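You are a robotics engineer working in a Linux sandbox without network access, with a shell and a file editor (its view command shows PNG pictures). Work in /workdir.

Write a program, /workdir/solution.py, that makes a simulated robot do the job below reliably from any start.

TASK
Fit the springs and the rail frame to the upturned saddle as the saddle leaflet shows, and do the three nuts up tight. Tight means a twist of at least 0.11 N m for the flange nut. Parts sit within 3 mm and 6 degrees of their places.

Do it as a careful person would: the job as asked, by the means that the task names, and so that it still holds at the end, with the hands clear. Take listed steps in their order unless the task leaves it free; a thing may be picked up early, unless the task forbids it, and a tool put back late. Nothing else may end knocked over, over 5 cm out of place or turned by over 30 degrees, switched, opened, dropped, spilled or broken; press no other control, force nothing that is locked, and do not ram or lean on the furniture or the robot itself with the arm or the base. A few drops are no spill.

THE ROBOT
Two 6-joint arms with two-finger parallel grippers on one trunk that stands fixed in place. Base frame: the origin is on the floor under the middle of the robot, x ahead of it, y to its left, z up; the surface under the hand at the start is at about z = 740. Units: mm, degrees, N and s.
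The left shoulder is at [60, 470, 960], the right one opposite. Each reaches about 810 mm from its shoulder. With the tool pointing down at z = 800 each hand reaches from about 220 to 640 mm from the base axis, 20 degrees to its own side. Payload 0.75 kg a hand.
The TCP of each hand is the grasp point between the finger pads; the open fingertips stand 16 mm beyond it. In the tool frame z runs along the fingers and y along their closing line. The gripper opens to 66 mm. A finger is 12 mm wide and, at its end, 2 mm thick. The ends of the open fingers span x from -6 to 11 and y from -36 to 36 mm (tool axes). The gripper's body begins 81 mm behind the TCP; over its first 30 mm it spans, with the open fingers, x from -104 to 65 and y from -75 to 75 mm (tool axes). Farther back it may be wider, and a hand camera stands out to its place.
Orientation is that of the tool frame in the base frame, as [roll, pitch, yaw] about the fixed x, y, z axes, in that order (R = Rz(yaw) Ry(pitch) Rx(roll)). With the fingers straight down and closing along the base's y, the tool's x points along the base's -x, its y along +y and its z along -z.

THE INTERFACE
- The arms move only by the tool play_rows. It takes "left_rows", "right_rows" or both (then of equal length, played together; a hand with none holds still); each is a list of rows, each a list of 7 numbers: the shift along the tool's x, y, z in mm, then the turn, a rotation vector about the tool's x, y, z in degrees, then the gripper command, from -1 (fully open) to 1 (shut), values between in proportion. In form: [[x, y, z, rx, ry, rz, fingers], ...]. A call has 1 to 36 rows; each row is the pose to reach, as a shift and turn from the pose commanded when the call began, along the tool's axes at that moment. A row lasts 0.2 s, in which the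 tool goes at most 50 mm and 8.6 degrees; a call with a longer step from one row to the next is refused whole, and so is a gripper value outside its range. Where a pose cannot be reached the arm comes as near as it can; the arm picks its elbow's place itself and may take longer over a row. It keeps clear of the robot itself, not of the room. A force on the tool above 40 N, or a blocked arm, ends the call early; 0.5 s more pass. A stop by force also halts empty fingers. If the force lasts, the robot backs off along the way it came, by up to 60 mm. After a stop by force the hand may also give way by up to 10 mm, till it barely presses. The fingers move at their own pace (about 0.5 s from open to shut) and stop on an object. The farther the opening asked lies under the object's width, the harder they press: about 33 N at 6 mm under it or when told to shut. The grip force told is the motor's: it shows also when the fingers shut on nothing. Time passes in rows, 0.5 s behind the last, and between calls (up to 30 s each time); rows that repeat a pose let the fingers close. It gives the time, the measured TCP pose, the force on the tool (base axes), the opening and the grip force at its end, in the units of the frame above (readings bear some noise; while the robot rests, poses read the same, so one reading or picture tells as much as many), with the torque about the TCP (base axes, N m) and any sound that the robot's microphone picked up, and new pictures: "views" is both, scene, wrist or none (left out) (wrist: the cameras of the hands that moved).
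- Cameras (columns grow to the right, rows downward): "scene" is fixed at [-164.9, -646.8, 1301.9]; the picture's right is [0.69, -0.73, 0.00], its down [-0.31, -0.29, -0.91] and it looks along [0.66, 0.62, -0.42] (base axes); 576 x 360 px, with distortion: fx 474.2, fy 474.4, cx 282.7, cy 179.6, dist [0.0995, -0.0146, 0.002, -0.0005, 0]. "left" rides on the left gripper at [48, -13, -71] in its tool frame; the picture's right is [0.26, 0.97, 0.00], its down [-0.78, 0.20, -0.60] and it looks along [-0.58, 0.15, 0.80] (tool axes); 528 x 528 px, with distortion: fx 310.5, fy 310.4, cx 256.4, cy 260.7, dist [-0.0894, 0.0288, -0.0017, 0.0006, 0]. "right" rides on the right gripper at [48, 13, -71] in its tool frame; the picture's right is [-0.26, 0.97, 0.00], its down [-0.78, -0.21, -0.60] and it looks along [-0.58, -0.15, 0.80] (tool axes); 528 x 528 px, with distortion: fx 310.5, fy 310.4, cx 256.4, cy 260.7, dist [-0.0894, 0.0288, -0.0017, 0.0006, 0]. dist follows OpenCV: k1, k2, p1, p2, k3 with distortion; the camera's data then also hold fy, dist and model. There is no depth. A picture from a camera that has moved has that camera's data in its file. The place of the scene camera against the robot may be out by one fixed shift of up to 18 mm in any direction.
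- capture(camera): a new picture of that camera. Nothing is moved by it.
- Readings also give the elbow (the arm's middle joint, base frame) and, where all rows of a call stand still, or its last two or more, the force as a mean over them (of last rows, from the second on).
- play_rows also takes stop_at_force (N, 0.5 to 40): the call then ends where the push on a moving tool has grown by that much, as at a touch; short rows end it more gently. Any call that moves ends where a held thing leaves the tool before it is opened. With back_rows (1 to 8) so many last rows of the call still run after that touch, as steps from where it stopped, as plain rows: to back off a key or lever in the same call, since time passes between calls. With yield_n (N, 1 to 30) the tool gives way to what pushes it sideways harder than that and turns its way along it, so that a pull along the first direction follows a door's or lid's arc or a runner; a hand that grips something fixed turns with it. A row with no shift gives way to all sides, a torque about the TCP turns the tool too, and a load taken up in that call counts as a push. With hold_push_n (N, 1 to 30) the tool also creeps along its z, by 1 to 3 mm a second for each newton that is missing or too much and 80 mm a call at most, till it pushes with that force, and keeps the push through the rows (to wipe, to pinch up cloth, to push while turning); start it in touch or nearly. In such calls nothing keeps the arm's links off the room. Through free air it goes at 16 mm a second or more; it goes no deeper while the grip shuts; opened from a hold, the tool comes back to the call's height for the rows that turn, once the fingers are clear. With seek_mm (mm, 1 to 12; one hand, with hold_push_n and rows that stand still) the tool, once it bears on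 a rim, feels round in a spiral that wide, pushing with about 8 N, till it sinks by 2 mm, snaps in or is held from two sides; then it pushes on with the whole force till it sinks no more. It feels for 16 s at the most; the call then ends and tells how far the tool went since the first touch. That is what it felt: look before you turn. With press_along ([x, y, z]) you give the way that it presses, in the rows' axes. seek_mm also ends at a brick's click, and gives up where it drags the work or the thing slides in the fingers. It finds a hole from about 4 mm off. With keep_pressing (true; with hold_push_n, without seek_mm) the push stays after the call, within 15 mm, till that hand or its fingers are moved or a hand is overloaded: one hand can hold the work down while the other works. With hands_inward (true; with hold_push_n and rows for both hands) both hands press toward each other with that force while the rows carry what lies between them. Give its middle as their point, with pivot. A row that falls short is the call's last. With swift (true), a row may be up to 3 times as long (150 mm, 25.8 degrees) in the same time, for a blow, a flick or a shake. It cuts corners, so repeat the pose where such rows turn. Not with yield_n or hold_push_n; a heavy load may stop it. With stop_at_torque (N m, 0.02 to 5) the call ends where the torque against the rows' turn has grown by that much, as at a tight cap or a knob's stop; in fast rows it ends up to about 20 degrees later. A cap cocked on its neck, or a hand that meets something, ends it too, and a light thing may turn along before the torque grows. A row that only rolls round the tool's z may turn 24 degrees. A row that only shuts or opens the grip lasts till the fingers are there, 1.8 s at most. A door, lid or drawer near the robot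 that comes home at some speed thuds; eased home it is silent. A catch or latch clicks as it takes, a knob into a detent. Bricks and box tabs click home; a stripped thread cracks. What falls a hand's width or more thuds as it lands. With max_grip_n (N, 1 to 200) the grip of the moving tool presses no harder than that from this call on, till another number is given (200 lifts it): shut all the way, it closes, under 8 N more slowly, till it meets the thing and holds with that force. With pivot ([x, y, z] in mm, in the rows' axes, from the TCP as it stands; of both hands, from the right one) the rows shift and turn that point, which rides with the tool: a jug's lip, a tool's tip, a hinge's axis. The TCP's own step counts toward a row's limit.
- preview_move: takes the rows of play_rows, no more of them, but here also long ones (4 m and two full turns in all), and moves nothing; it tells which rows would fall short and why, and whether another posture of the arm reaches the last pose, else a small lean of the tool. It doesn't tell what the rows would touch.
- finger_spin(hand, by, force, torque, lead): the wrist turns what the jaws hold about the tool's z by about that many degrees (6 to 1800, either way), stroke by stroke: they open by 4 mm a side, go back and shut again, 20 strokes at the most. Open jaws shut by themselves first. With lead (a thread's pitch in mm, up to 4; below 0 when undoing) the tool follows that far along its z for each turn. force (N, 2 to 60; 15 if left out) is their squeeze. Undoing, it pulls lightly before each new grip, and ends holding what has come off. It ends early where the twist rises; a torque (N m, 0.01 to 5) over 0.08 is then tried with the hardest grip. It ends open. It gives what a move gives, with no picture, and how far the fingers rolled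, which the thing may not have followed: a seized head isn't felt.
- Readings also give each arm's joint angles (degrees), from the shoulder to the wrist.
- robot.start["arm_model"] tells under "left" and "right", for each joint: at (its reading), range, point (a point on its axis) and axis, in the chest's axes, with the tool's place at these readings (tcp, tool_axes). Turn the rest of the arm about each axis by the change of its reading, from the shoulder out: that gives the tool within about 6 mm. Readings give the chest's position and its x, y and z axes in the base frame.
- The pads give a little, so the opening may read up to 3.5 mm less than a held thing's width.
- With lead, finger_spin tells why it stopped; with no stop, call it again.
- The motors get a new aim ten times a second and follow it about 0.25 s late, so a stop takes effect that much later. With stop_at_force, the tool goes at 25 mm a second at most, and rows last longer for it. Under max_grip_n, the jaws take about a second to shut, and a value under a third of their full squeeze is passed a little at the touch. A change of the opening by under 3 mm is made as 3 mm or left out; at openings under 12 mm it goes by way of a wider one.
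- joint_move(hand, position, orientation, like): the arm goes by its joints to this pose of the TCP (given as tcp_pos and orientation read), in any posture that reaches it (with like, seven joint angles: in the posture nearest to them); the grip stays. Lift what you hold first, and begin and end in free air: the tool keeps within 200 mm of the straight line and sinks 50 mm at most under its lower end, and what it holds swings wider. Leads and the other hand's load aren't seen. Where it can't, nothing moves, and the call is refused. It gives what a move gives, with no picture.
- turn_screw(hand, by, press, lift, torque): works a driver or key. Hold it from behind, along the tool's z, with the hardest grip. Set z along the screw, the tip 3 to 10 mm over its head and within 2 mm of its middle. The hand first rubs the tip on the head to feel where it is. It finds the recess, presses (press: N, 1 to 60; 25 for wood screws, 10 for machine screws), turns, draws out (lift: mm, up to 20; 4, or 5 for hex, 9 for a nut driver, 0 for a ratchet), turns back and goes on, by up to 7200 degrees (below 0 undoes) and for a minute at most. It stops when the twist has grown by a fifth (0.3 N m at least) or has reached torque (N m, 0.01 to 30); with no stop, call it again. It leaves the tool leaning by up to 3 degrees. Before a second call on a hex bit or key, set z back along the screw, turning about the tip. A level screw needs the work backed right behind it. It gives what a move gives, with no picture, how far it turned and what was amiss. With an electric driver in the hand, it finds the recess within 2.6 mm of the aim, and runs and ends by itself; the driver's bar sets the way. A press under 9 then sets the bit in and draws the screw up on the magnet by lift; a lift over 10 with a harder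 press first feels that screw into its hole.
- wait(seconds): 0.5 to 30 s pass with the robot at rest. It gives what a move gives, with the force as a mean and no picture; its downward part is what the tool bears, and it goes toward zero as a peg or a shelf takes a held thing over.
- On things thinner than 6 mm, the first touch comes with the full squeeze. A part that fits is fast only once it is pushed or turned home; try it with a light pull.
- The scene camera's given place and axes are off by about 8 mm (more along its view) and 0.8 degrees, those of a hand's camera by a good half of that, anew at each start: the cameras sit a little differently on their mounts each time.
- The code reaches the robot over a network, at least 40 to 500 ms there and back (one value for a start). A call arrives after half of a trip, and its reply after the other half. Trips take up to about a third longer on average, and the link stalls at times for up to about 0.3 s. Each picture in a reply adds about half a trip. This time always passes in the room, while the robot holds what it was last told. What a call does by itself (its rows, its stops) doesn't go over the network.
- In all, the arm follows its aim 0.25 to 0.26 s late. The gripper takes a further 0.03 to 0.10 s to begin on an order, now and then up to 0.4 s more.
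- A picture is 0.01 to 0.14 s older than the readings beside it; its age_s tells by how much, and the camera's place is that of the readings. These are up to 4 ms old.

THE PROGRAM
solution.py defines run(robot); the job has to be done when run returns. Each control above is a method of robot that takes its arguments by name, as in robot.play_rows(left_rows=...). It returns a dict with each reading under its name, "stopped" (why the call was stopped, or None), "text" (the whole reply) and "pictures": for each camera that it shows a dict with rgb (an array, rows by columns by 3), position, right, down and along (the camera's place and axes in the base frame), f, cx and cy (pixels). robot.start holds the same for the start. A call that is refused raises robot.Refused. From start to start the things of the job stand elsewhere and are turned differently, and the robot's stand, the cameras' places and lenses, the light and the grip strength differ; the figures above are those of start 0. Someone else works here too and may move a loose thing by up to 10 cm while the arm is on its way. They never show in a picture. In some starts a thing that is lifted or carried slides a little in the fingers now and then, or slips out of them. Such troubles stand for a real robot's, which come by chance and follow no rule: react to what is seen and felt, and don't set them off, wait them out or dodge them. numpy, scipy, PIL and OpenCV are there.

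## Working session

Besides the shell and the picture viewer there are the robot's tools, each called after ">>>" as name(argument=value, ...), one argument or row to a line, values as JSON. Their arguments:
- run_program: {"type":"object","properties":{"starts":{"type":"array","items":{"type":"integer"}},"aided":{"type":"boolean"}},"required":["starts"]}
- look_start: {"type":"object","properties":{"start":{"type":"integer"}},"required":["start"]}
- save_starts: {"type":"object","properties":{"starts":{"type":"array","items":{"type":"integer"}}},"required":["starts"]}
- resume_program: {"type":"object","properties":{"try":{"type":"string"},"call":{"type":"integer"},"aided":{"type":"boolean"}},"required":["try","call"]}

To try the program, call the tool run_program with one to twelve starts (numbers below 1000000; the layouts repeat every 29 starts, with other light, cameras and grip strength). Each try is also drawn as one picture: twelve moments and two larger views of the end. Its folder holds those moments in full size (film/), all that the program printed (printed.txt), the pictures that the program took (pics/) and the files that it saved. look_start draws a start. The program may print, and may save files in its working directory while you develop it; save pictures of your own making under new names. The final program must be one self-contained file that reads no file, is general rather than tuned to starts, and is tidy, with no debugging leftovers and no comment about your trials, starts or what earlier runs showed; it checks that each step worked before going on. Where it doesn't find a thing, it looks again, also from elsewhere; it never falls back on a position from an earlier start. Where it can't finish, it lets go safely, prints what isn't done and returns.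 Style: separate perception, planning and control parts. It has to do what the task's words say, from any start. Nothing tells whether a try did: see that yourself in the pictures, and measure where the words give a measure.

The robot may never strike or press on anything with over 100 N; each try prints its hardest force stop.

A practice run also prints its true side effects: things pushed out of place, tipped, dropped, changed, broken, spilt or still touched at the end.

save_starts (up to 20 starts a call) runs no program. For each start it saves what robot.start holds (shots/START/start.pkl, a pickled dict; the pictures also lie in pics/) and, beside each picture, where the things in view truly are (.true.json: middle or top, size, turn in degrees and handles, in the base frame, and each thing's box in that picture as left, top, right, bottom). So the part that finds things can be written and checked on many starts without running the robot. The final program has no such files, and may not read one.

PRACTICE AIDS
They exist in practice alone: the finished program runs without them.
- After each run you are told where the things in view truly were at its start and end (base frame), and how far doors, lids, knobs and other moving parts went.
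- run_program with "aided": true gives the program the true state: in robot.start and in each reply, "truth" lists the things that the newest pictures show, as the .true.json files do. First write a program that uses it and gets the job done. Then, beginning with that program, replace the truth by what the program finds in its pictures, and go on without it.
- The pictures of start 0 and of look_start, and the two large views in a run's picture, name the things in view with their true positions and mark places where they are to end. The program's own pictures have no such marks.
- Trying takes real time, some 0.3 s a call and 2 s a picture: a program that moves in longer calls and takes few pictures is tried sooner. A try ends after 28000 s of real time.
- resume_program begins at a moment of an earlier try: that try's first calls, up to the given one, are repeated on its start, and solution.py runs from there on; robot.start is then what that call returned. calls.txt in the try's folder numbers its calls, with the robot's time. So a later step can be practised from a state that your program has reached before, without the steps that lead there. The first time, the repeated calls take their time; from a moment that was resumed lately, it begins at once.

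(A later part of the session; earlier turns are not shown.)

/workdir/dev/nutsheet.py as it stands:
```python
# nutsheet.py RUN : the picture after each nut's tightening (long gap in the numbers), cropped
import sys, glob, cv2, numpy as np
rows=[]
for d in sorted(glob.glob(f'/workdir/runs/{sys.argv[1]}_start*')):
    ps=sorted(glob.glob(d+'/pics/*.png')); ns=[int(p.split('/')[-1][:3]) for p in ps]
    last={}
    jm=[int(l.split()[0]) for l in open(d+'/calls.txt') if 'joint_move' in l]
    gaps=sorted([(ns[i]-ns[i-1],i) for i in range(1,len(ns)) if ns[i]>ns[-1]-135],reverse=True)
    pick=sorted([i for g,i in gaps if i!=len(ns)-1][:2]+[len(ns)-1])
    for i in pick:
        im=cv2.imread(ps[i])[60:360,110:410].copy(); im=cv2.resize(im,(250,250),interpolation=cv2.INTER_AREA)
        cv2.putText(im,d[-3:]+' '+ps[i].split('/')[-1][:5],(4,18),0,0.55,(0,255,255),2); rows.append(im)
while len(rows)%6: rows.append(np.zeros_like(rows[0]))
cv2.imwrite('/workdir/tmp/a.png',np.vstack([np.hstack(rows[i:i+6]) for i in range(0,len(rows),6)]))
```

>>> run_program(
  starts=[252,253,254,255,256,257,258,259,260,261,262,263],
  aided=false,
)

```text
start 252: the program ran to its end; ended at 1288 s after 434 calls; force stops 0; side effects: none; picture: runs/035_start252/film.png
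truly, at the start (base frame, mm): spring cup middle [385.0, 100.0, 761.0], turned -90.0 degrees; spring cup middle [385.0, 240.0, 757.0], turned -90.0 degrees; large coil spring middle [303.0, 34.0, 770.0], turned 147.0 degrees; spring cup middle [460.0, 100.0, 761.0], turned -90.0 degrees; spring cup middle [460.0, 240.0, 757.0], turned -90.0 degrees; large coil spring middle [305.0, 178.0, 770.0], turned -63.0 degrees; small nose spring middle [524.0, 306.0, 760.0], turned 121.0 degrees; rail frame middle [424.0, -431.0, 763.0], turned -180.0 degrees; cross brace middle [550.0, 195.0, 760.0], turned -90.0 degrees; flange nut middle [555.0, -267.0, 762.0], turned -90.0 degrees; flange nut middle [555.0, -329.0, 762.0], turned -90.0 degrees; flange nut middle [555.0, -391.0, 762.0], turned -90.0 degrees; saddle top middle [455.0, -85.0, 805.0], turned -90.0 degrees; saddle board middle [480.0, -90.0, 764.0], turned -90.0 degrees; folded orange t-shirt middle [775.0, 192.0, 771.0], turned -89.0 degrees
truly, at the end (base frame, mm): spring cup middle [513.0, -10.0, 776.0], turned -136.0 degrees; spring cup middle [393.0, -10.0, 833.0], turned -135.0 degrees; large coil spring middle [513.0, -11.0, 805.0], turned 161.0 degrees; spring cup middle [393.0, -10.0, 776.0], turned -73.0 degrees; spring cup middle [513.0, -10.0, 833.0], turned -166.0 degrees; large coil spring middle [393.0, -10.0, 805.0], turned -69.0 degrees; small nose spring middle [453.0, -180.0, 792.0], turned 22.0 degrees; rail frame middle [453.0, -95.0, 837.0], turned -90.0 degrees; cross brace middle [453.0, -9.0, 843.0], turned 0.0 degrees; flange nut middle [393.0, -10.0, 851.0], turned -145.0 degrees; flange nut middle [453.0, -180.0, 821.0], turned -112.0 degrees; saddle board middle [480.0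, -90.0, 764.0], turned -90.0 degrees; saddle top middle [453.0, -85.0, 805.0], turned -90.0 degrees; cage nut middle [590.0, -615.0, 761.0], turned -90.0 degrees
Setback: the left arm was stopped on its way (stopped in row 10 (left hand): the held thing left the tool; the commanded pose is now the measured one).
The flange nut on the far stud is tight: the twist reads 0.28 N m.
The flange nut on the near stud is tight: the twist reads 0.27 N m.
The flange nut on the nose stud is tight: the twist reads 0.33 N m.
The saddle is assembled and its three nuts are tight.

start 253: the program ran to its end; ended at 1307 s after 457 calls; force stops 0; side effects: none; picture: runs/035_start253/film.png
truly, at the start (base frame, mm): spring cup middle [385.0, 50.0, 761.0], turned -90.0 degrees; spring cup middle [385.0, 190.0, 757.0], turned -90.0 degrees; large coil spring middle [317.0, 248.0, 770.0], turned 160.0 degrees; spring cup middle [460.0, 50.0, 761.0], turned -90.0 degrees; spring cup middle [460.0, 190.0, 757.0], turned -90.0 degrees; large coil spring middle [302.0, -85.0, 770.0], turned 37.0 degrees; small nose spring middle [472.0, 254.0, 760.0], turned -29.0 degrees; rail frame middle [440.0, -391.0, 782.0], turned -90.0 degrees; cross brace middle [550.0, 145.0, 760.0], turned -90.0 degrees; flange nut middle [555.0, -317.0, 762.0], turned -90.0 degrees; flange nut middle [555.0, -379.0, 762.0], turned -90.0 degrees; flange nut middle [555.0, -441.0, 762.0], turned -90.0 degrees; saddle top middle [455.0, -135.0, 805.0], turned -90.0 degrees; saddle board middle [480.0, -140.0, 764.0], turned -90.0 degrees; folded orange t-shirt middle [775.0, 142.0, 771.0], turned -89.0 degrees
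truly, at the end (base frame, mm): spring cup middle [512.0, -60.0, 776.0], turned -108.0 degrees; spring cup middle [392.0, -59.0, 776.0], turned -2.0 degrees; spring cup middle [512.0, -60.0, 833.0], turned -30.0 degrees; large coil spring middle [512.0, -60.0, 805.0], turned 52.0 degrees; small nose spring middle [451.0, -230.0, 792.0], turned -89.0 degrees; rail frame middle [452.0, -145.0, 837.0], turned -90.0 degrees; cross brace middle [452.0, -59.0, 843.0], turned 180.0 degrees; flange nut middle [452.0, -229.0, 821.0], turned -95.0 degrees; flange nut middle [512.0, -59.0, 851.0], turned -180.0 degrees; saddle board middle [479.0, -140.0, 764.0], turned -90.0 degrees; saddle top middle [452.0, -135.0, 805.0], turned -90.0 degrees
Setback: the right arm was stopped on its way (stopped in row 6 (right hand): the held thing left the tool; the commanded pose is now the measured one).
The flange nut on the far stud is tight: the twist reads 0.23 N m.
The flange nut on the near stud is tight: the twist reads 0.30 N m.
The flange nut on the nose stud is tight: the twist reads 0.31 N m.
The saddle is assembled and its three nuts are tight.

start 254: the program ran to its end; ended at 1259 s after 430 calls; force stops 0; side effects: none; picture: runs/035_start254/film.png
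truly, at the start (base frame, mm): spring cup middle [385.0, 100.0, 761.0], turned -90.0 degrees; spring cup middle [385.0, 240.0, 757.0], turned -90.0 degrees; large coil spring middle [353.0, 307.0, 770.0], turned 111.0 degrees; spring cup middle [460.0, 100.0, 761.0], turned -90.0 degrees; spring cup middle [460.0, 240.0, 757.0], turned -90.0 degrees; large coil spring middle [594.0, -102.0, 779.0], turned 176.0 degrees; small nose spring middle [598.0, -153.0, 769.0], turned -107.0 degrees; rail frame middle [384.0, -389.0, 762.0], turned -12.0 degrees; cross brace middle [550.0, 195.0, 760.0], turned -90.0 degrees; flange nut middle [555.0, -267.0, 762.0], turned -90.0 degrees; flange nut middle [555.0, -329.0, 762.0], turned -90.0 degrees; flange nut middle [555.0, -391.0, 762.0], turned -90.0 degrees; saddle top middle [455.0, -85.0, 805.0], turned -90.0 degrees; saddle board middle [480.0, -90.0, 764.0], turned -90.0 degrees
truly, at the end (base frame, mm): spring cup middle [513.0, -8.0, 776.0], turned -120.0 degrees; large coil spring middle [393.0, -9.0, 805.0], turned 20.0 degrees; spring cup middle [513.0, -9.0, 833.0], turned -164.0 degrees; large coil spring middle [513.0, -9.0, 805.0], turned 161.0 degrees; small nose spring middle [452.0, -178.0, 792.0], turned -128.0 degrees; rail frame middle [453.0, -94.0, 837.0], turned -90.0 degrees; cross brace middle [453.0, -7.0, 843.0], turned 0.0 degrees; flange nut middle [453.0, -178.0, 821.0], turned -91.0 degrees; flange nut middle [514.0, -8.0, 851.0], turned -131.0 degrees; saddle board middle [480.0, -89.0, 764.0], turned -90.0 degrees; saddle top middle [453.0, -84.0, 805.0], turned -90.0 degrees; cage nut middle [590.0, -615.0, 761.0], turned -90.0 degrees
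The flange nut on the far stud is tight: the twist reads 0.30 N m.
The flange nut on the near stud is tight: the twist reads 0.28 N m.
The flange nut on the nose stud is tight: the twist reads 0.31 N m.
The saddle is assembled and its three nuts are tight.

start 255: the program ran to its end; ended at 1295 s after 409 calls; force stops 0; side effects: none; picture: runs/035_start255/film.png
truly, at the start (base frame, mm): spring cup middle [335.0, 100.0, 761.0], turned -90.0 degrees; spring cup middle [335.0, 240.0, 757.0], turned -90.0 degrees; large coil spring middle [555.0, -36.0, 779.0], turned -133.0 degrees; spring cup middle [410.0, 100.0, 761.0], turned -90.0 degrees; spring cup middle [410.0, 240.0, 757.0], turned -90.0 degrees; large coil spring middle [337.0, 180.0, 779.0], turned -83.0 degrees; small nose spring middle [558.0, 163.0, 769.0], turned 35.0 degrees; rail frame middle [390.0, -341.0, 782.0], turned -90.0 degrees; cross brace middle [500.0, 195.0, 760.0], turned -90.0 degrees; flange nut middle [505.0, -267.0, 762.0], turned -90.0 degrees; flange nut middle [505.0, -329.0, 762.0], turned -90.0 degrees; flange nut middle [505.0, -391.0, 762.0], turned -90.0 degrees; saddle top middle [405.0, -85.0, 805.0], turned -90.0 degrees; saddle board middle [430.0, -90.0, 764.0], turned -90.0 degrees
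truly, at the end (base frame, mm): spring cup middle [464.0, -11.0, 776.0], turned -138.0 degrees; large coil spring middle [465.0, -11.0, 805.0], turned -148.0 degrees; spring cup middle [464.0, -12.0, 833.0], turned -166.0 degrees; small nose spring middle [402.0, -180.0, 792.0], turned -55.0 degrees; rail frame middle [403.0, -96.0, 837.0], turned -91.0 degrees; cross brace middle [404.0, -10.0, 843.0], turned -1.0 degrees; flange nut middle [402.0, -180.0, 821.0], turned -107.0 degrees; flange nut middle [465.0, -11.0, 851.0], turned -127.0 degrees; saddle board middle [430.0, -90.0, 764.0], turned -90.0 degrees; saddle top middle [404.0, -86.0, 805.0], turned -91.0 degrees; cage nut middle [540.0, -615.0, 761.0], turned -90.0 degrees; saddle leaflet middle [700.0, -365.0, 873.0], turned -90.0 degrees
Setback: the flange nut on the nose stud is not seen in its place.
The flange nut on the far stud is tight: the twist reads 0.27 N m.
The flange nut on the near stud is tight: the twist reads 0.28 N m.
The flange nut on the nose stud is tight: the twist reads 0.31 N m.
The saddle is assembled and its three nuts are tight.

start 256: the program ran to its end; ended at 1254 s after 455 calls; force stops 0; side effects: none; picture: runs/035_start256/film.png
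truly, at the start (base frame, mm): spring cup middle [385.0, 200.0, 761.0], turned -90.0 degrees; spring cup middle [385.0, 340.0, 757.0], turned -90.0 degrees; large coil spring middle [300.0, 30.0, 770.0], turned -67.0 degrees; spring cup middle [460.0, 200.0, 761.0], turned -90.0 degrees; spring cup middle [460.0, 340.0, 757.0], turned -90.0 degrees; large coil spring middle [366.0, 405.0, 770.0], turned 26.0 degrees; small nose spring middle [607.0, 200.0, 769.0], turned 5.0 degrees; rail frame middle [424.0, -270.0, 764.0], turned 6.0 degrees; cross brace middle [550.0, 295.0, 760.0], turned -90.0 degrees; flange nut middle [555.0, -167.0, 762.0], turned -90.0 degrees; flange nut middle [555.0, -229.0, 762.0], turned -90.0 degrees; flange nut middle [555.0, -291.0, 762.0], turned -90.0 degrees; saddle top middle [455.0, 15.0, 805.0], turned -90.0 degrees; saddle board middle [480.0, 10.0, 764.0], turned -90.0 degrees
truly, at the end (base frame, mm): spring cup middle [393.0, 92.0, 776.0], turned -74.0 degrees; spring cup middle [393.0, 92.0, 833.0], turned -104.0 degrees; large coil spring middle [512.0, 93.0, 805.0], turned -52.0 degrees; spring cup middle [512.0, 92.0, 833.0], turned -90.0 degrees; large coil spring middle [392.0, 93.0, 805.0], turned -5.0 degrees; rail frame middle [453.0, 7.0, 837.0], turned -90.0 degrees; cross brace middle [452.0, 93.0, 843.0], turned 0.0 degrees; flange nut middle [513.0, 92.0, 851.0], turned 168.0 degrees; flange nut middle [393.0, 92.0, 851.0], turned -88.0 degrees; cage nut middle [590.0, -515.0, 761.0], turned -90.0 degrees; cage nut middle [590.0, -580.0, 761.0], turned -90.0 degrees; saddle top middle [453.0, 17.0, 805.0], turned -90.0 degrees
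The flange nut on the far stud is tight: the twist reads 0.28 N m.
The flange nut on the near stud is tight: the twist reads 0.26 N m.
The flange nut on the nose stud is tight: the twist reads 0.27 N m.
The saddle is assembled and its three nuts are tight.

start 257: the program ran to its end; ended at 1141 s after 388 calls; force stops 0; side effects: none; picture: runs/035_start257/film.png
truly, at the start (base frame, mm): spring cup middle [385.0, 50.0, 761.0], turned -90.0 degrees; spring cup middle [385.0, 190.0, 757.0], turned -90.0 degrees; large coil spring middle [615.0, 194.0, 779.0], turned 104.0 degrees; spring cup middle [460.0, 50.0, 761.0], turned -90.0 degrees; spring cup middle [460.0, 190.0, 757.0], turned -90.0 degrees; large coil spring middle [612.0, -9.0, 779.0], turned -149.0 degrees; small nose spring middle [298.0, 242.0, 751.0], turned -128.0 degrees; rail frame middle [419.0, -469.0, 764.0], turned -174.0 degrees; cross brace middle [550.0, 145.0, 760.0], turned -90.0 degrees; flange nut middle [555.0, -317.0, 762.0], turned -90.0 degrees; flange nut middle [555.0, -379.0, 762.0], turned -90.0 degrees; flange nut middle [555.0, -441.0, 762.0], turned -90.0 degrees; saddle top middle [455.0, -135.0, 805.0], turned -90.0 degrees; saddle board middle [480.0, -140.0, 764.0], turned -90.0 degrees
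truly, at the end (base frame, mm): spring cup middle [512.0, -59.0, 776.0], turned -120.0 degrees; spring cup middle [393.0, -59.0, 833.0], turned -60.0 degrees; large coil spring middle [512.0, -59.0, 805.0], turned 104.0 degrees; spring cup middle [512.0, -59.0, 833.0], turned -48.0 degrees; large coil spring middle [392.0, -58.0, 805.0], turned 165.0 degrees; small nose spring middle [453.0, -228.0, 792.0], turned -140.0 degrees; rail frame middle [453.0, -144.0, 837.0], turned -90.0 degrees; cross brace middle [453.0, -58.0, 843.0], turned 0.0 degrees; flange nut middle [453.0, -229.0, 821.0], turned -97.0 degrees; saddle board middle [480.0, -140.0, 764.0], turned -90.0 degrees; saddle top middle [453.0, -135.0, 805.0], turned -90.0 degrees
The flange nut on the far stud is tight: the twist reads 0.30 N m.
The flange nut on the near stud is tight: the twist reads 0.31 N m.
The flange nut on the nose stud is tight: the twist reads 0.37 N m.
The saddle is assembled and its three nuts are tight.

start 258: the program ran to its end; ended at 1158 s after 419 calls; force stops 0; side effects: none; picture: runs/035_start258/film.png
truly, at the start (base frame, mm): spring cup middle [385.0, 100.0, 761.0], turned -90.0 degrees; spring cup middle [385.0, 240.0, 757.0], turned -90.0 degrees; large coil spring middle [324.0, 303.0, 770.0], turned 155.0 degrees; spring cup middle [460.0, 100.0, 761.0], turned -90.0 degrees; spring cup middle [460.0, 240.0, 757.0], turned -90.0 degrees; large coil spring middle [608.0, -46.0, 779.0], turned 15.0 degrees; small nose spring middle [306.0, 52.0, 760.0], turned -86.0 degrees; rail frame middle [423.0, -394.0, 764.0], turned -107.0 degrees; cross brace middle [550.0, 195.0, 760.0], turned -90.0 degrees; flange nut middle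 [555.0, -267.0, 762.0], turned -90.0 degrees; flange nut middle [555.0, -329.0, 762.0], turned -90.0 degrees; flange nut middle [555.0, -391.0, 762.0], turned -90.0 degrees; saddle top middle [455.0, -85.0, 805.0], turned -90.0 degrees; saddle board middle [480.0, -90.0, 764.0], turned -90.0 degrees; saddle leaflet middle [750.0, -365.0, 873.0], turned -90.0 degrees
truly, at the end (base frame, mm): spring cup middle [515.0, -11.0, 776.0], turned -121.0 degrees; spring cup middle [395.0, -8.0, 833.0], turned -74.0 degrees; large coil spring middle [395.0, -8.0, 805.0], turned -175.0 degrees; spring cup middle [395.0, -8.0, 776.0], turned -75.0 degrees; spring cup middle [515.0, -11.0, 833.0], turned -47.0 degrees; large coil spring middle [515.0, -12.0, 805.0], turned 43.0 degrees; small nose spring middle [451.0, -180.0, 792.0], turned -116.0 degrees; rail frame middle [453.0, -95.0, 837.0], turned -91.0 degrees; cross brace middle [455.0, -9.0, 843.0], turned -1.0 degrees; flange nut middle [452.0, -179.0, 821.0], turned -94.0 degrees; flange nut middle [395.0, -8.0, 851.0], turned -169.0 degrees; saddle board middle [480.0, -90.0, 764.0], turned -90.0 degrees; saddle top middle [454.0, -85.0, 805.0], turned -91.0 degrees; cage nut middle [590.0, -615.0, 761.0], turned -90.0 degrees
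The flange nut on the far stud is tight: the twist reads 0.33 N m.
The flange nut on the near stud is tight: the twist reads 0.28 N m.
The flange nut on the nose stud is tight: the twist reads 0.27 N m.
The saddle is assembled and its three nuts are tight.

start 259: the program ran to its end; ended at 1075 s after 359 calls; force stops 0; side effects: none; picture: runs/035_start259/film.png
truly, at the start (base frame, mm): spring cup middle [335.0, 50.0, 761.0], turned -90.0 degrees; spring cup middle [335.0, 190.0, 757.0], turned -90.0 degrees; large coil spring middle [567.0, 41.0, 779.0], turned -96.0 degrees; spring cup middle [410.0, 50.0, 761.0], turned -90.0 degrees; spring cup middle [410.0, 190.0, 757.0], turned -90.0 degrees; large coil spring middle [281.0, 38.0, 779.0], turned 95.0 degrees; small nose spring middle [368.0, 257.0, 760.0], turned 13.0 degrees; rail frame middle [344.0, -433.0, 764.0], turned -121.0 degrees; cross brace middle [500.0, 145.0, 760.0], turned -90.0 degrees; flange nut middle [505.0, -317.0, 762.0], turned -90.0 degrees; flange nut middle [505.0, -379.0, 762.0], turned -90.0 degrees; flange nut middle [505.0, -441.0, 762.0], turned -90.0 degrees; saddle top middle [405.0, -135.0, 805.0], turned -90.0 degrees; saddle board middle [430.0, -140.0, 764.0], turned -90.0 degrees; folded orange t-shirt middle [725.0, 142.0, 771.0], turned -89.0 degrees; folded orange t-shirt middle [730.0, 148.0, 750.0], turned -91.0 degrees
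truly, at the end (base frame, mm): spring cup middle [343.0, -59.0, 776.0], turned 48.0 degrees; spring cup middle [342.0, -59.0, 833.0], turned -164.0 degrees; large coil spring middle [342.0, -59.0, 805.0], turned -110.0 degrees; spring cup middle [462.0, -59.0, 776.0], turned -136.0 degrees; spring cup middle [462.0, -59.0, 833.0], turned -165.0 degrees; large coil spring middle [462.0, -59.0, 805.0], turned 80.0 degrees; small nose spring middle [402.0, -229.0, 792.0], turned -46.0 degrees; rail frame middle [402.0, -145.0, 837.0], turned -90.0 degrees; cross brace middle [402.0, -59.0, 843.0], turned 0.0 degrees; flange nut middle [343.0, -59.0, 851.0], turned 167.0 degrees; flange nut middle [403.0, -229.0, 821.0], turned -96.0 degrees; saddle board middle [430.0, -140.0, 764.0], turned -90.0 degrees; saddle top middle [403.0, -135.0, 805.0], turned -90.0 degrees; saddle leaflet middle [700.0, -415.0, 873.0], turned -90.0 degrees; cage nut middle [540.0, -665.0, 761.0], turned -90.0 degrees
The flange nut on the far stud is tight: the twist reads 0.28 N m.
The flange nut on the near stud is tight: the twist reads 0.29 N m.
The flange nut on the nose stud is tight: the twist reads 0.23 N m.
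The saddle is assembled and its three nuts are tight.

start 260: the program ran to its end; ended at 1936 s after 831 calls; force stops 0; side effects: none; picture: runs/035_start260/film.png
truly, at the start (base frame, mm): spring cup middle [385.0, 100.0, 761.0], turned -90.0 degrees; spring cup middle [385.0, 240.0, 757.0], turned -90.0 degrees; large coil spring middle [307.0, 289.0, 774.0], turned 74.0 degrees; spring cup middle [460.0, 100.0, 761.0], turned -90.0 degrees; spring cup middle [460.0, 240.0, 757.0], turned -90.0 degrees; large coil spring middle [601.0, 124.0, 779.0], turned 167.0 degrees; small nose spring middle [332.0, 188.0, 769.0], turned -75.0 degrees; rail frame middle [411.0, -353.0, 764.0], turned -176.0 degrees; cross brace middle [550.0, 195.0, 760.0], turned -90.0 degrees; flange nut middle [555.0, -267.0, 762.0], turned -90.0 degrees; flange nut middle [555.0, -329.0, 762.0], turned -90.0 degrees; flange nut middle [555.0, -391.0, 762.0], turned -90.0 degrees; saddle top middle [455.0, -85.0, 805.0], turned -90.0 degrees; saddle board middle [480.0, -90.0, 764.0], turned -90.0 degrees
truly, at the end (base frame, mm): spring cup middle [515.0, -11.0, 776.0], turned -122.0 degrees; spring cup middle [396.0, -8.0, 833.0], turned -164.0 degrees; large coil spring middle [395.0, -8.0, 805.0], turned -31.0 degrees; spring cup middle [396.0, -8.0, 776.0], turned -75.0 degrees; spring cup middle [516.0, -11.0, 833.0], turned -157.0 degrees; large coil spring middle [514.0, -11.0, 805.0], turned 137.0 degrees; small nose spring middle [452.0, -179.0, 792.0], turned -66.0 degrees; rail frame middle [454.0, -94.0, 837.0], turned -91.0 degrees; cross brace middle [456.0, -8.0, 843.0], turned -1.0 degrees; flange nut middle [453.0, -179.0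, 821.0], turned -79.0 degrees; saddle board middle [480.0, -90.0, 764.0], turned -90.0 degrees; saddle top middle [454.0, -85.0, 805.0], turned -91.0 degrees
Setback: a flange nut does not come tight.
Setback: a flange nut does not come tight.
The flange nut on the far stud is tight: the twist reads 0.23 N m.
The flange nut on the near stud is tight: the twist reads 0.27 N m.
The flange nut on the nose stud is tight: the twist reads 0.28 N m.
The saddle is assembled and its three nuts are tight.

start 261: the program ran to its end; ended at 1056 s after 348 calls; force stops 0; side effects: none; picture: runs/035_start261/film.png
truly, at the start (base frame, mm): spring cup middle [385.0, 200.0, 761.0], turned -90.0 degrees; spring cup middle [385.0, 340.0, 757.0], turned -90.0 degrees; large coil spring middle [301.0, 238.0, 770.0], turned 24.0 degrees; spring cup middle [460.0, 200.0, 761.0], turned -90.0 degrees; spring cup middle [460.0, 340.0, 757.0], turned -90.0 degrees; large coil spring middle [596.0, 147.0, 779.0], turned -131.0 degrees; small nose spring middle [609.0, -37.0, 769.0], turned -138.0 degrees; rail frame middle [400.0, -257.0, 764.0], turned 131.0 degrees; cross brace middle [550.0, 295.0, 760.0], turned -90.0 degrees; flange nut middle [555.0, -167.0, 762.0], turned -90.0 degrees; flange nut middle [555.0, -229.0, 762.0], turned -90.0 degrees; flange nut middle [555.0, -291.0, 762.0], turned -90.0 degrees; saddle top middle [455.0, 15.0, 805.0], turned -90.0 degrees; saddle board middle [480.0, 10.0, 764.0], turned -90.0 degrees
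truly, at the end (base frame, mm): spring cup middle [394.0, 92.0, 776.0], turned -73.0 degrees; spring cup middle [514.0, 90.0, 833.0], turned 173.0 degrees; large coil spring middle [513.0, 90.0, 805.0], turned -47.0 degrees; spring cup middle [514.0, 90.0, 776.0], turned 2.0 degrees; spring cup middle [394.0, 92.0, 833.0], turned -121.0 degrees; large coil spring middle [393.0, 93.0, 805.0], turned -147.0 degrees; small nose spring middle [451.0, -79.0, 792.0], turned -179.0 degrees; rail frame middle [453.0, 6.0, 837.0], turned -91.0 degrees; cross brace middle [454.0, 92.0, 843.0], turned -1.0 degrees; flange nut middle [452.0, -79.0, 821.0], turned -97.0 degrees; flange nut middle [514.0, 90.0, 851.0], turned 137.0 degrees; flange nut middle [394.0, 92.0, 851.0], turned -92.0 degrees; cage nut middle [590.0, -515.0, 761.0], turned -90.0 degrees; saddle top middle [453.0, 15.0, 805.0], turned -91.0 degrees
The flange nut on the far stud is tight: the twist reads 0.35 N m.
The flange nut on the near stud is tight: the twist reads 0.28 N m.
The flange nut on the nose stud is tight: the twist reads 0.32 N m.
The saddle is assembled and its three nuts are tight.

start 262: the program ran to its end; ended at 1382 s after 454 calls; force stops 0; side effects: none; picture: runs/035_start262/film.png
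truly, at the start (base frame, mm): spring cup middle [385.0, 100.0, 761.0], turned -90.0 degrees; spring cup middle [385.0, 240.0, 757.0], turned -90.0 degrees; large coil spring middle [307.0, -73.0, 770.0], turned -26.0 degrees; spring cup middle [460.0, 100.0, 761.0], turned -90.0 degrees; spring cup middle [460.0, 240.0, 757.0], turned -90.0 degrees; large coil spring middle [499.0, 168.0, 779.0], turned 99.0 degrees; small nose spring middle [308.0, 179.0, 760.0], turned 61.0 degrees; rail frame middle [365.0, -362.0, 763.0], turned -75.0 degrees; cross brace middle [550.0, 195.0, 760.0], turned -90.0 degrees; flange nut middle [555.0, -267.0, 762.0], turned -90.0 degrees; flange nut middle [555.0, -329.0, 762.0], turned -90.0 degrees; flange nut middle [555.0, -391.0, 762.0], turned -90.0 degrees; saddle top middle [455.0, -85.0, 805.0], turned -90.0 degrees; saddle board middle [480.0, -90.0, 764.0], turned -90.0 degrees
truly, at the end (base frame, mm): spring cup middle [517.0, -10.0, 776.0], turned -121.0 degrees; spring cup middle [397.0, -6.0, 833.0], turned -166.0 degrees; large coil spring middle [517.0, -9.0, 805.0], turned -44.0 degrees; spring cup middle [397.0, -6.0, 776.0], turned -31.0 degrees; spring cup middle [517.0, -10.0, 833.0], turned -50.0 degrees; large coil spring middle [397.0, -7.0, 805.0], turned 68.0 degrees; small nose spring middle [452.0, -178.0, 792.0], turned -15.0 degrees; rail frame middle [454.0, -94.0, 837.0], turned -92.0 degrees; cross brace middle [457.0, -7.0, 843.0], turned -2.0 degrees; flange nut middle [517.0, -10.0, 851.0], turned -114.0 degrees; flange nut middle [397.0, -6.0, 851.0], turned 157.0 degrees; flange nut middle [452.0, -178.0, 821.0], turned -104.0 degrees; saddle board middle [481.0, -89.0, 764.0], turned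 -90.0 degrees; saddle top middle [455.0, -83.0, 805.0], turned -92.0 degrees
Setback: the flange nut on the nose stud is not seen in its place.
The flange nut on the far stud is tight: the twist reads 0.28 N m.
The flange nut on the near stud is tight: the twist reads 0.30 N m.
The flange nut on the nose stud is tight: the twist reads 0.37 N m.
The saddle is assembled and its three nuts are tight.

start 263: the program ran to its end; ended at 1262 s after 394 calls; force stops 0; side effects: none; picture: runs/035_start263/film.png
truly, at the start (base frame, mm): spring cup middle [385.0, 100.0, 761.0], turned -90.0 degrees; spring cup middle [385.0, 240.0, 757.0], turned -90.0 degrees; large coil spring middle [310.0, 68.0, 770.0], turned -90.0 degrees; spring cup middle [460.0, 100.0, 761.0], turned -90.0 degrees; spring cup middle [460.0, 240.0, 757.0], turned -90.0 degrees; large coil spring middle [460.0, 170.0, 779.0], turned -90.0 degrees; small nose spring middle [348.0, 297.0, 760.0], turned 52.0 degrees; rail frame middle [393.0, -383.0, 764.0], turned -86.0 degrees; cross brace middle [550.0, 195.0, 760.0], turned -90.0 degrees; flange nut middle [555.0, -267.0, 762.0], turned -90.0 degrees; flange nut middle [555.0, -329.0, 762.0], turned -90.0 degrees; flange nut middle [555.0, -391.0, 762.0], turned -90.0 degrees; saddle top middle [455.0, -85.0, 805.0], turned -90.0 degrees; saddle board middle [480.0, -90.0, 764.0], turned -90.0 degrees
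truly, at the end (base frame, mm): spring cup middle [515.0, -11.0, 776.0], turned -106.0 degrees; spring cup middle [395.0, -8.0, 833.0], turned -151.0 degrees; large coil spring middle [514.0, -11.0, 805.0], turned -91.0 degrees; spring cup middle [395.0, -8.0, 776.0], turned -47.0 degrees; spring cup middle [515.0, -11.0, 833.0], turned -166.0 degrees; large coil spring middle [395.0, -7.0, 805.0], turned -121.0 degrees; small nose spring middle [451.0, -179.0, 792.0], turned -39.0 degrees; rail frame middle [453.0, -95.0, 837.0], turned -91.0 degrees; cross brace middle [455.0, -9.0, 843.0], turned -1.0 degrees; flange nut middle [452.0, -179.0, 821.0], turned -54.0 degrees; saddle board middle [480.0, -90.0, 764.0], turned -90.0 degrees; saddle top middle [454.0, -85.0, 805.0], turned -91.0 degrees
The flange nut on the far stud is tight: the twist reads 0.26 N m.
The flange nut on the near stud is tight: the twist reads 0.27 N m.
The flange nut on the nose stud is tight: the twist reads 0.31 N m.
The saddle is assembled and its three nuts are tight.
```

```bash
cd /workdir && cmp solution.py old/solution_035.py; python3 dev/nutsheet.py 035; grep joint_move runs/035_start260/calls.txt | tr '\n' ';'; echo; ls runs/035_start260/pics | grep png | sed 's/.png//;s/_left/L/;s/_right/R/;s/_scene/S/' | tr '\n' ' ' | tail -c 900
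```

```text
1 1.5 s joint_move;2 2.9 s joint_move;9 20.8 s joint_move;285 786.5 s joint_move;316 839.7 s joint_move;336 867.4 s joint_move;351 895.9 s joint_move;382 961.2 s joint_move;401 988.6 s joint_move;418 1018.8 s joint_move;437 1058.2 s joint_move;461 1112.3 s joint_move;481 1150.2 s joint_move;497 1177.3 s joint_move;514 1211.3 s joint_move;531 1244.8 s joint_move;549 1274.0 s joint_move;568 1305.2 s joint_move;595 1367.5 s joint_move;625 1447.5 s joint_move;645 1482.2 s joint_move;665 1516.4 s joint_move;683 1541.9 s joint_move;708 1593.3 s joint_move;726 1619.6 s joint_move;770 1768.8 s joint_move;821 1915.0 s joint_move;
131L 134L 136L 137L 139L 140L 143L 146R 147R 150R 153R 154R 155R 156R 157R 160R 161R 163R 164R 165R 166R 170R 172R 173R 174R 175R 178R 181L 182L 185L 188L 189L 190L 191L 192L 193L 194L 195L 198L 201R 202R 207R 209R 210R 211R 213R 214R 217R 218R 219R 222R 225R 226R 227R 230R 231R 232R 235R 238R 239R 240R 243R 245R 255R 264R 270R 277R 286R 292R 299R 308R 315R 319R 322R 324R 326R 328R 334R 355R 358R 360R 367R 380R 387R 393R 397R 403R 415R 418R 421R 423R 428R 435R 448R 455R 465R 472R 480R 483R 485R 492R 503R 507R 509R 511R 517R 527R 531R 538R 547R 554R 562R 565R 572R 580R 583R 589R 598R 608R 619R 627R 637R 641R 644R 647R 649R 655R 664R 667R 669R 671R 674R 676R 678R 680R 686R 696R 700R 706R 718R 721R 727R 738R 745R 756R 759R 762R 765R 771R 782R 789R 797R 799R 802R 805R 808R 810R 812R 814R 816R 818R 822R 824R 827R 829R 835R 857R 859R 862R 864R 866R 869R 871R 873R 875R 877R 879R 881R 887R 893R 
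```

View /workdir/tmp/a.png

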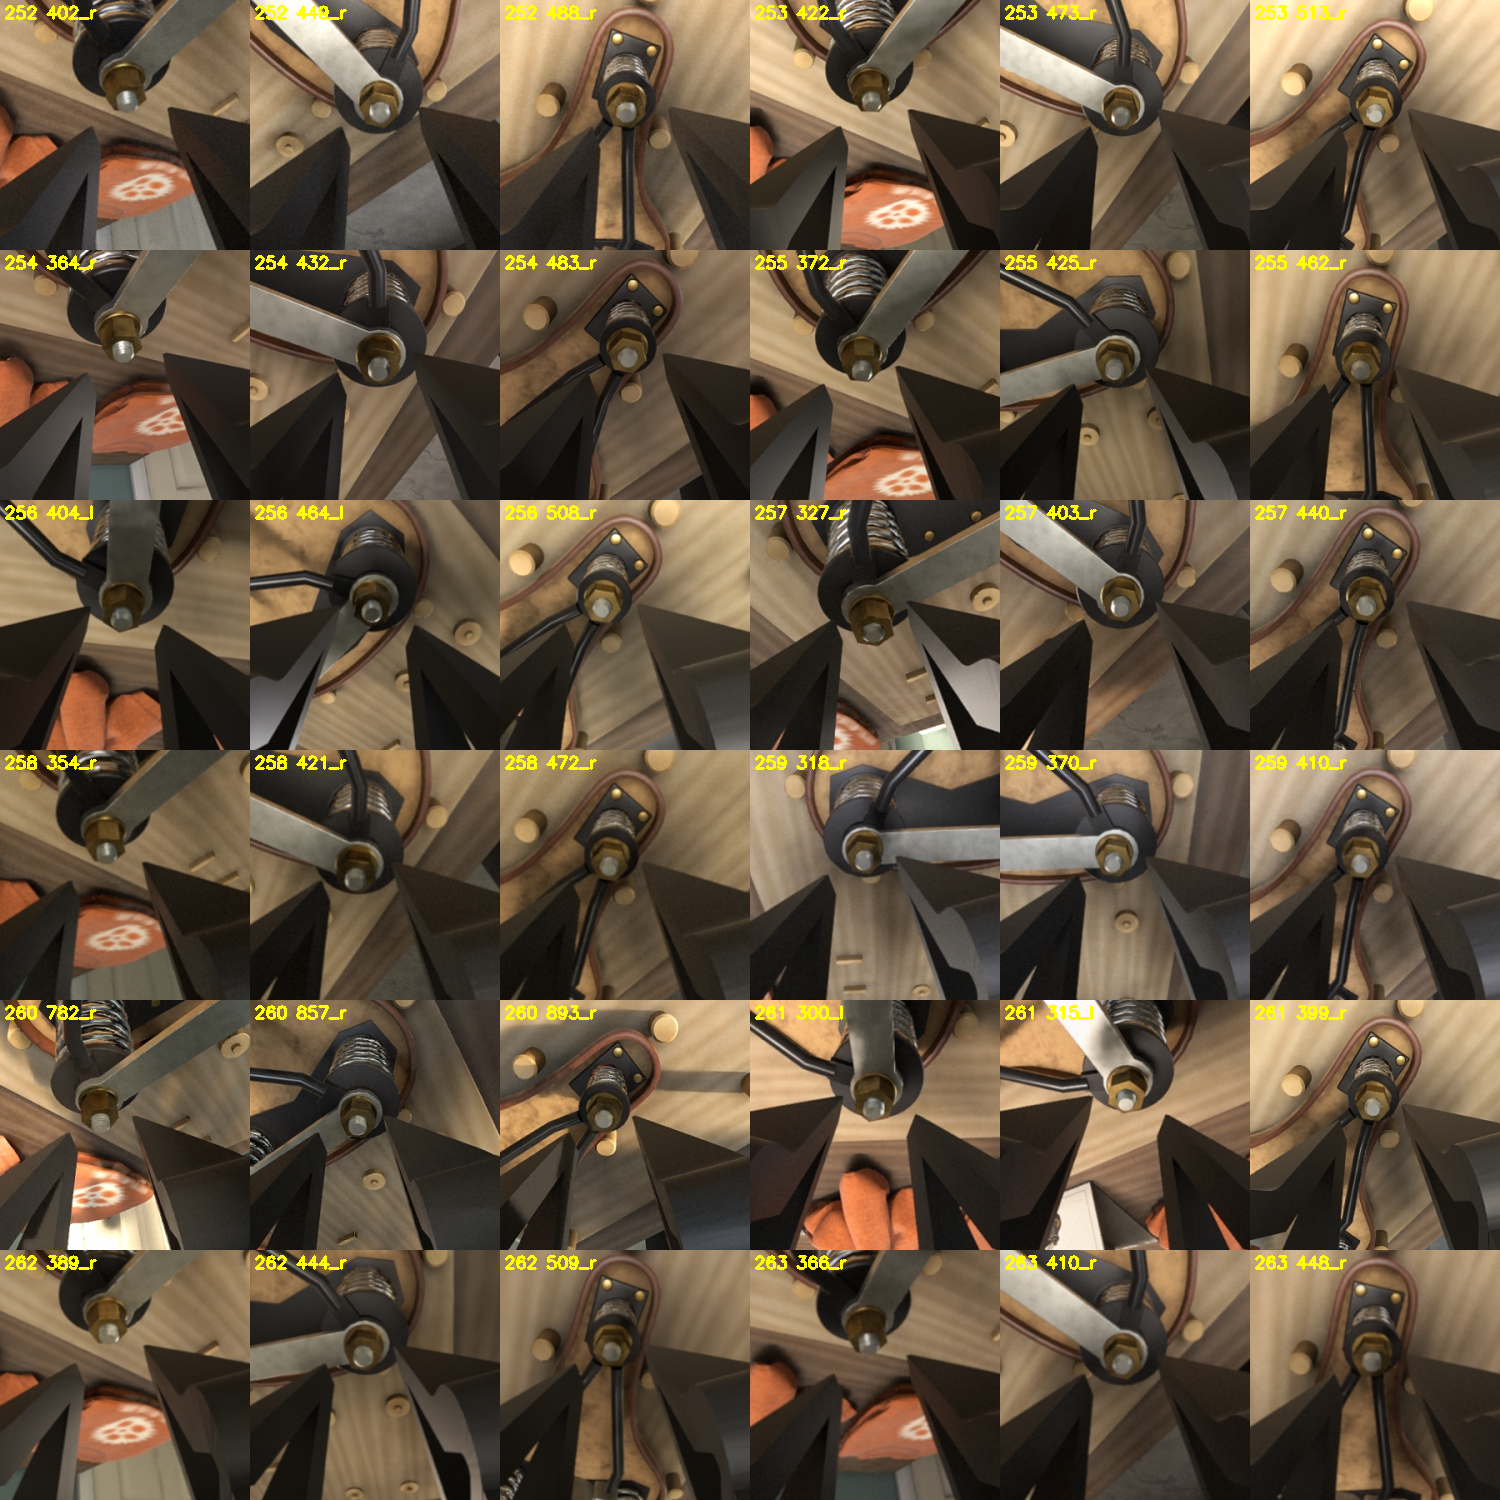

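```bash
cd /workdir && python3 - <<'EOF'
import glob, cv2, numpy as np
ims=[]
for p in sorted(glob.glob('runs/035_start260/pics/*.png')):
    n=int(p.split('/')[-1][:3])
    if 245<=n<=799: ims.append((n,p))
ims=ims[::2][:41]+[ims[-3]]
out=[]
for n,p in ims:
    im=cv2.resize(cv2.imread(p)[110:350,150:390],(215,215),interpolation=cv2.INTER_AREA); cv2.putText(im,str(n),(4,18),0,0.55,(0,255,255),2); out.append(im)
while len(out)%7: out.append(np.zeros_like(out[0]))
cv2.imwrite('tmp/a.png',np.vstack([np.hstack(out[i:i+7]) for i in range(0,len(out),7)]))
EOF
sed -n 40,125p dev/hooks.py
```

```text
            extra=[l for l in r['text'].split('\n') if 'sound' in l.lower() or 'heard' in l.lower()]
            if r['stopped'] or extra or 'hold_push_n' in a or 'reach' in head: print(f'   c{CALLS[0]} TEXT',{k:v for k,v in a.items() if 'rows' not in k},r['stopped'],'|',head[:400],extra)
            log(kind='call',control=k,args=a,reply={k:v for k,v in r.items() if k!='pictures'})
            return r
        return call
def wrap(cls,name,before=None,after=None):
    fn=getattr(cls,name)
    def w(s,*a,**k):
        if before: before(s,*a,**k)
        r=fn(s,*a,**k)
        if after: after(s,r,*a,**k)
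        return r
    setattr(cls,name,w)
def install(g):
    Arm,Job,H,T=g['Arm'],g['Job'],g['Handling'],g['Tightening']; st={}; tb,inv=g['twist_between'],g['inverse']
    def head(): return f"c{CALLS[0]} t{LAST.get('t',0):.0f} rt{time.time()-T0:.0f}"
    def followed(s,ok,path,**o):
        r=s.reply; k=s.side; e=tb(s.tool_for(path[-1]),s.tool)
        print(f"  {k[0]} {head()} tip {f(s.tip)} err {f(e)} q {f(s.joints,0)} F {f(r[k+'_force'],0)} tw {s.twist:.2f} op {s.opening}"+('' if ok else ' STOPPED'))
    wrap(Arm,'follow',after=followed)
    wrap(Arm,'turn_on',after=lambda s,r,c: print(f"  turn_on {head()} tw {s.twist:.2f} op {s.opening} yaw {g['bearing'](-s.tool[:3,0]):.1f} F {f(s.reply[s.side+'_force'],0)}"))
    wrap(Arm,'set_opening',after=lambda s,r,o: print(f"  set_opening {o} {head()} -> {s.opening} gf {s.reply[s.side+'_grasp_force']}"))
    wrap(Arm,'jump',after=lambda s,r,o: print(f"  jump {s.side[0]} {head()} tip {f(s.tip)} err {f(tb(o,s.tool))}"))
    wrap(g['Scene'],'locate_camera',after=lambda s,r,*a,**k: st.update(fit=r))
    def seen(s,q):
        ft=st['fit']; q.n=CALLS[0]; d=tb(ft.starts[0]@inv(s.mount),ft.pose@inv(s.mount))
        print(f"  see#{q.n} {s.side} share {ft.share:.2f} n {ft.count} d {f(d)} |u| {np.linalg.norm(ft.steps):.1f} sd {f(np.sqrt(np.diag(ft.covariance))[:3],2)} saddle {f(tb(g['SADDLE_ON_BOARD'],s.scene.saddle.pose)[[0,1,5]])}")
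        log(kind='see',side=s.side,pose=q.pose,start=ft.starts[0],spread=ft.spread,share=ft.share,mount=s.mount,opening=s.opening,joints=s.joints,wood=q.wood,
            hold=s.hold,held=s.held.kind.name if s.held else None,saddle=s.scene.saddle.pose,parts=[(p.kind.name,p.pose,p in s.scene.fitted) for p in s.scene.loose+s.scene.fitted])
    wrap(Arm,'see',after=seen)
    fb=g['fit_body']
    def fit_body(body,pictures,others,spread):
        ft=fb(body,pictures,others,spread); chain=[sys._getframe(k).f_code.co_name for k in (1,2,3,4)]
        if 'discover' not in chain and '_make_out' not in chain+[sys._getframe(5).f_code.co_name]:
            name=[v.name for k,v in g.items() if type(v).__name__=='Kind' and v.solids is body.solids]
            print(f"    fit({chain[1]}) #{getattr(pictures[0],'n','?')} share {ft.share:.2f} n {ft.count} d {f(tb(body.pose,ft.pose))} at {f(ft.pose[:3,3])} tilt {f(ft.pose[:2,2]*57.3)}")
            log(kind='fit',n=getattr(pictures[0],'n',None),pose=ft.pose,start=body.pose,name=name,share=ft.share,by=chain[1])
        return ft
    g['fit_body']=fit_body
    wrap(g['Scene'],'find_on_saddle',after=lambda s,r,p,q: print('  ON SADDLE',p.kind.name,None if r is None else f(tb(p.pose,r))))
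    def sighted(s,r,kind,pictures,seen,wanted,fallen):
        print('  SIGHTED',kind.name,'near' if fallen else 'far',wanted,' '.join(f"{p.kind.name[0]}{f(p.middle,0)}t{g['angle_between'](p.pose[:3,2],g['Z_AXIS']):.0f}:{sh:.2f}" for p,sh in r[:wanted+3]))
    wrap(g['Scene'],'_sight_parts',after=sighted)
    def found(s,r,parts,wanted):
        for p in parts:
            if p in s.loose: print('  FOUND',p.kind.name,f(p.pose[:3,3]),f(g['rotvec_of'](p.pose),0))
    wrap(g['Scene'],'_add_loose',after=found)
    def step(name):
        def before(s,*a):
            print(f'STEP {name}',s.steps[0].name if s.steps else len(s.slack_nuts),head()); checkpoint(g,s.arms[0].robot,s)
        return before
    wrap(Job,'fit_next',before=step('fit')); wrap(Job,'tighten_next',before=step('tighten'))
    for n in ('survey','inspect','recover','stand_clear'): wrap(Job,n,before=lambda s,*a,n=n: print('JOB',n,head()))
    def planned(s,r,m):
        w=m.source.arms.index(m.arm); A,B=m.source.where@m.grip,m.goal@m.grip; ab=g['angle_between']; Z=g['Z_AXIS']
        print(f"PLAN {s.kind.name} {m.arm.side} cost {m.source.taking[w,m.family]:.1f}+{m.target.leaving[w,m.family]:.1f} pitch {ab(A[:3,2],-Z):.0f}->{ab(B[:3,2],-Z):.0f} yaw {g['bearing'](-A[:3,0]):.0f}->{g['bearing'](-B[:3,0]):.0f} from {f(m.source.where[:3,3])} to {f(m.goal[:3,3])}")
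    wrap(H,'__init__',after=planned)
    def held(s,r,*a):
        if s.place is not None: print(f"    IN HAND {r} hold {f(tb(inv(s.move.grip),s.arm.hold))} miss {f(tb(s.arm.tool@s.arm.hold,s._goal(0)))}")
        else: print(f"    IN HAND hold {f(tb(inv(s.move.grip),s.arm.hold))}")
    wrap(H,'_find_in_hand',after=held)
    for n in ("_align","_thread","_dip","_lower","_let_go","tip_out"): wrap(H,n,before=lambda s,*a,n=n: print(" ",n,[round(float(x),1) for x in a[:2]]))
    wrap(T,'__init__',after=lambda s,r,k,n: print(f'STROKES {k.arm.side} pitch {k.pitch} {k.first:.0f}..{k.last:.0f} cost {k.cost:.1f} nut {f(n.place[:3,3])}'))
    wrap(T,'_stroke',after=lambda s,r,*a: print(f'  STROKE whole {r} yaw {s.yaw:.0f} height {s._height:.2f} aside {f(s.aside[:2])}'))
    wrap(T,'_tighten',before=lambda s: print('  TIGHTEN'),after=lambda s,r: print('  TIGHT',r))
    def say(*a): print('SAY',head(),*a); _print(f'c{CALLS[0]}',*a)
    g['print']=say
def main(g,robot):
    install(g); R=Counted(robot)
    try:
        if robot.start.get('time',0)>0:
            path=open('/workdir/tmp/resume.txt').read().strip(); CALLS[0]=int(path.split('ck_')[1].split('.')[0])
            job=restore(g,R,path)
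            for A in job.arms: A.reply=robot.start; A.finger_views=[None]*6
            if os.path.exists('/workdir/tmp/resume.py'): exec(open('/workdir/tmp/resume.py').read(),g,dict(job=job))
            job.run(); _print('undone',job.undone())
        else: g['run_job'](R)
    finally: _print('real time %.0f'%(time.time()-T0))
```

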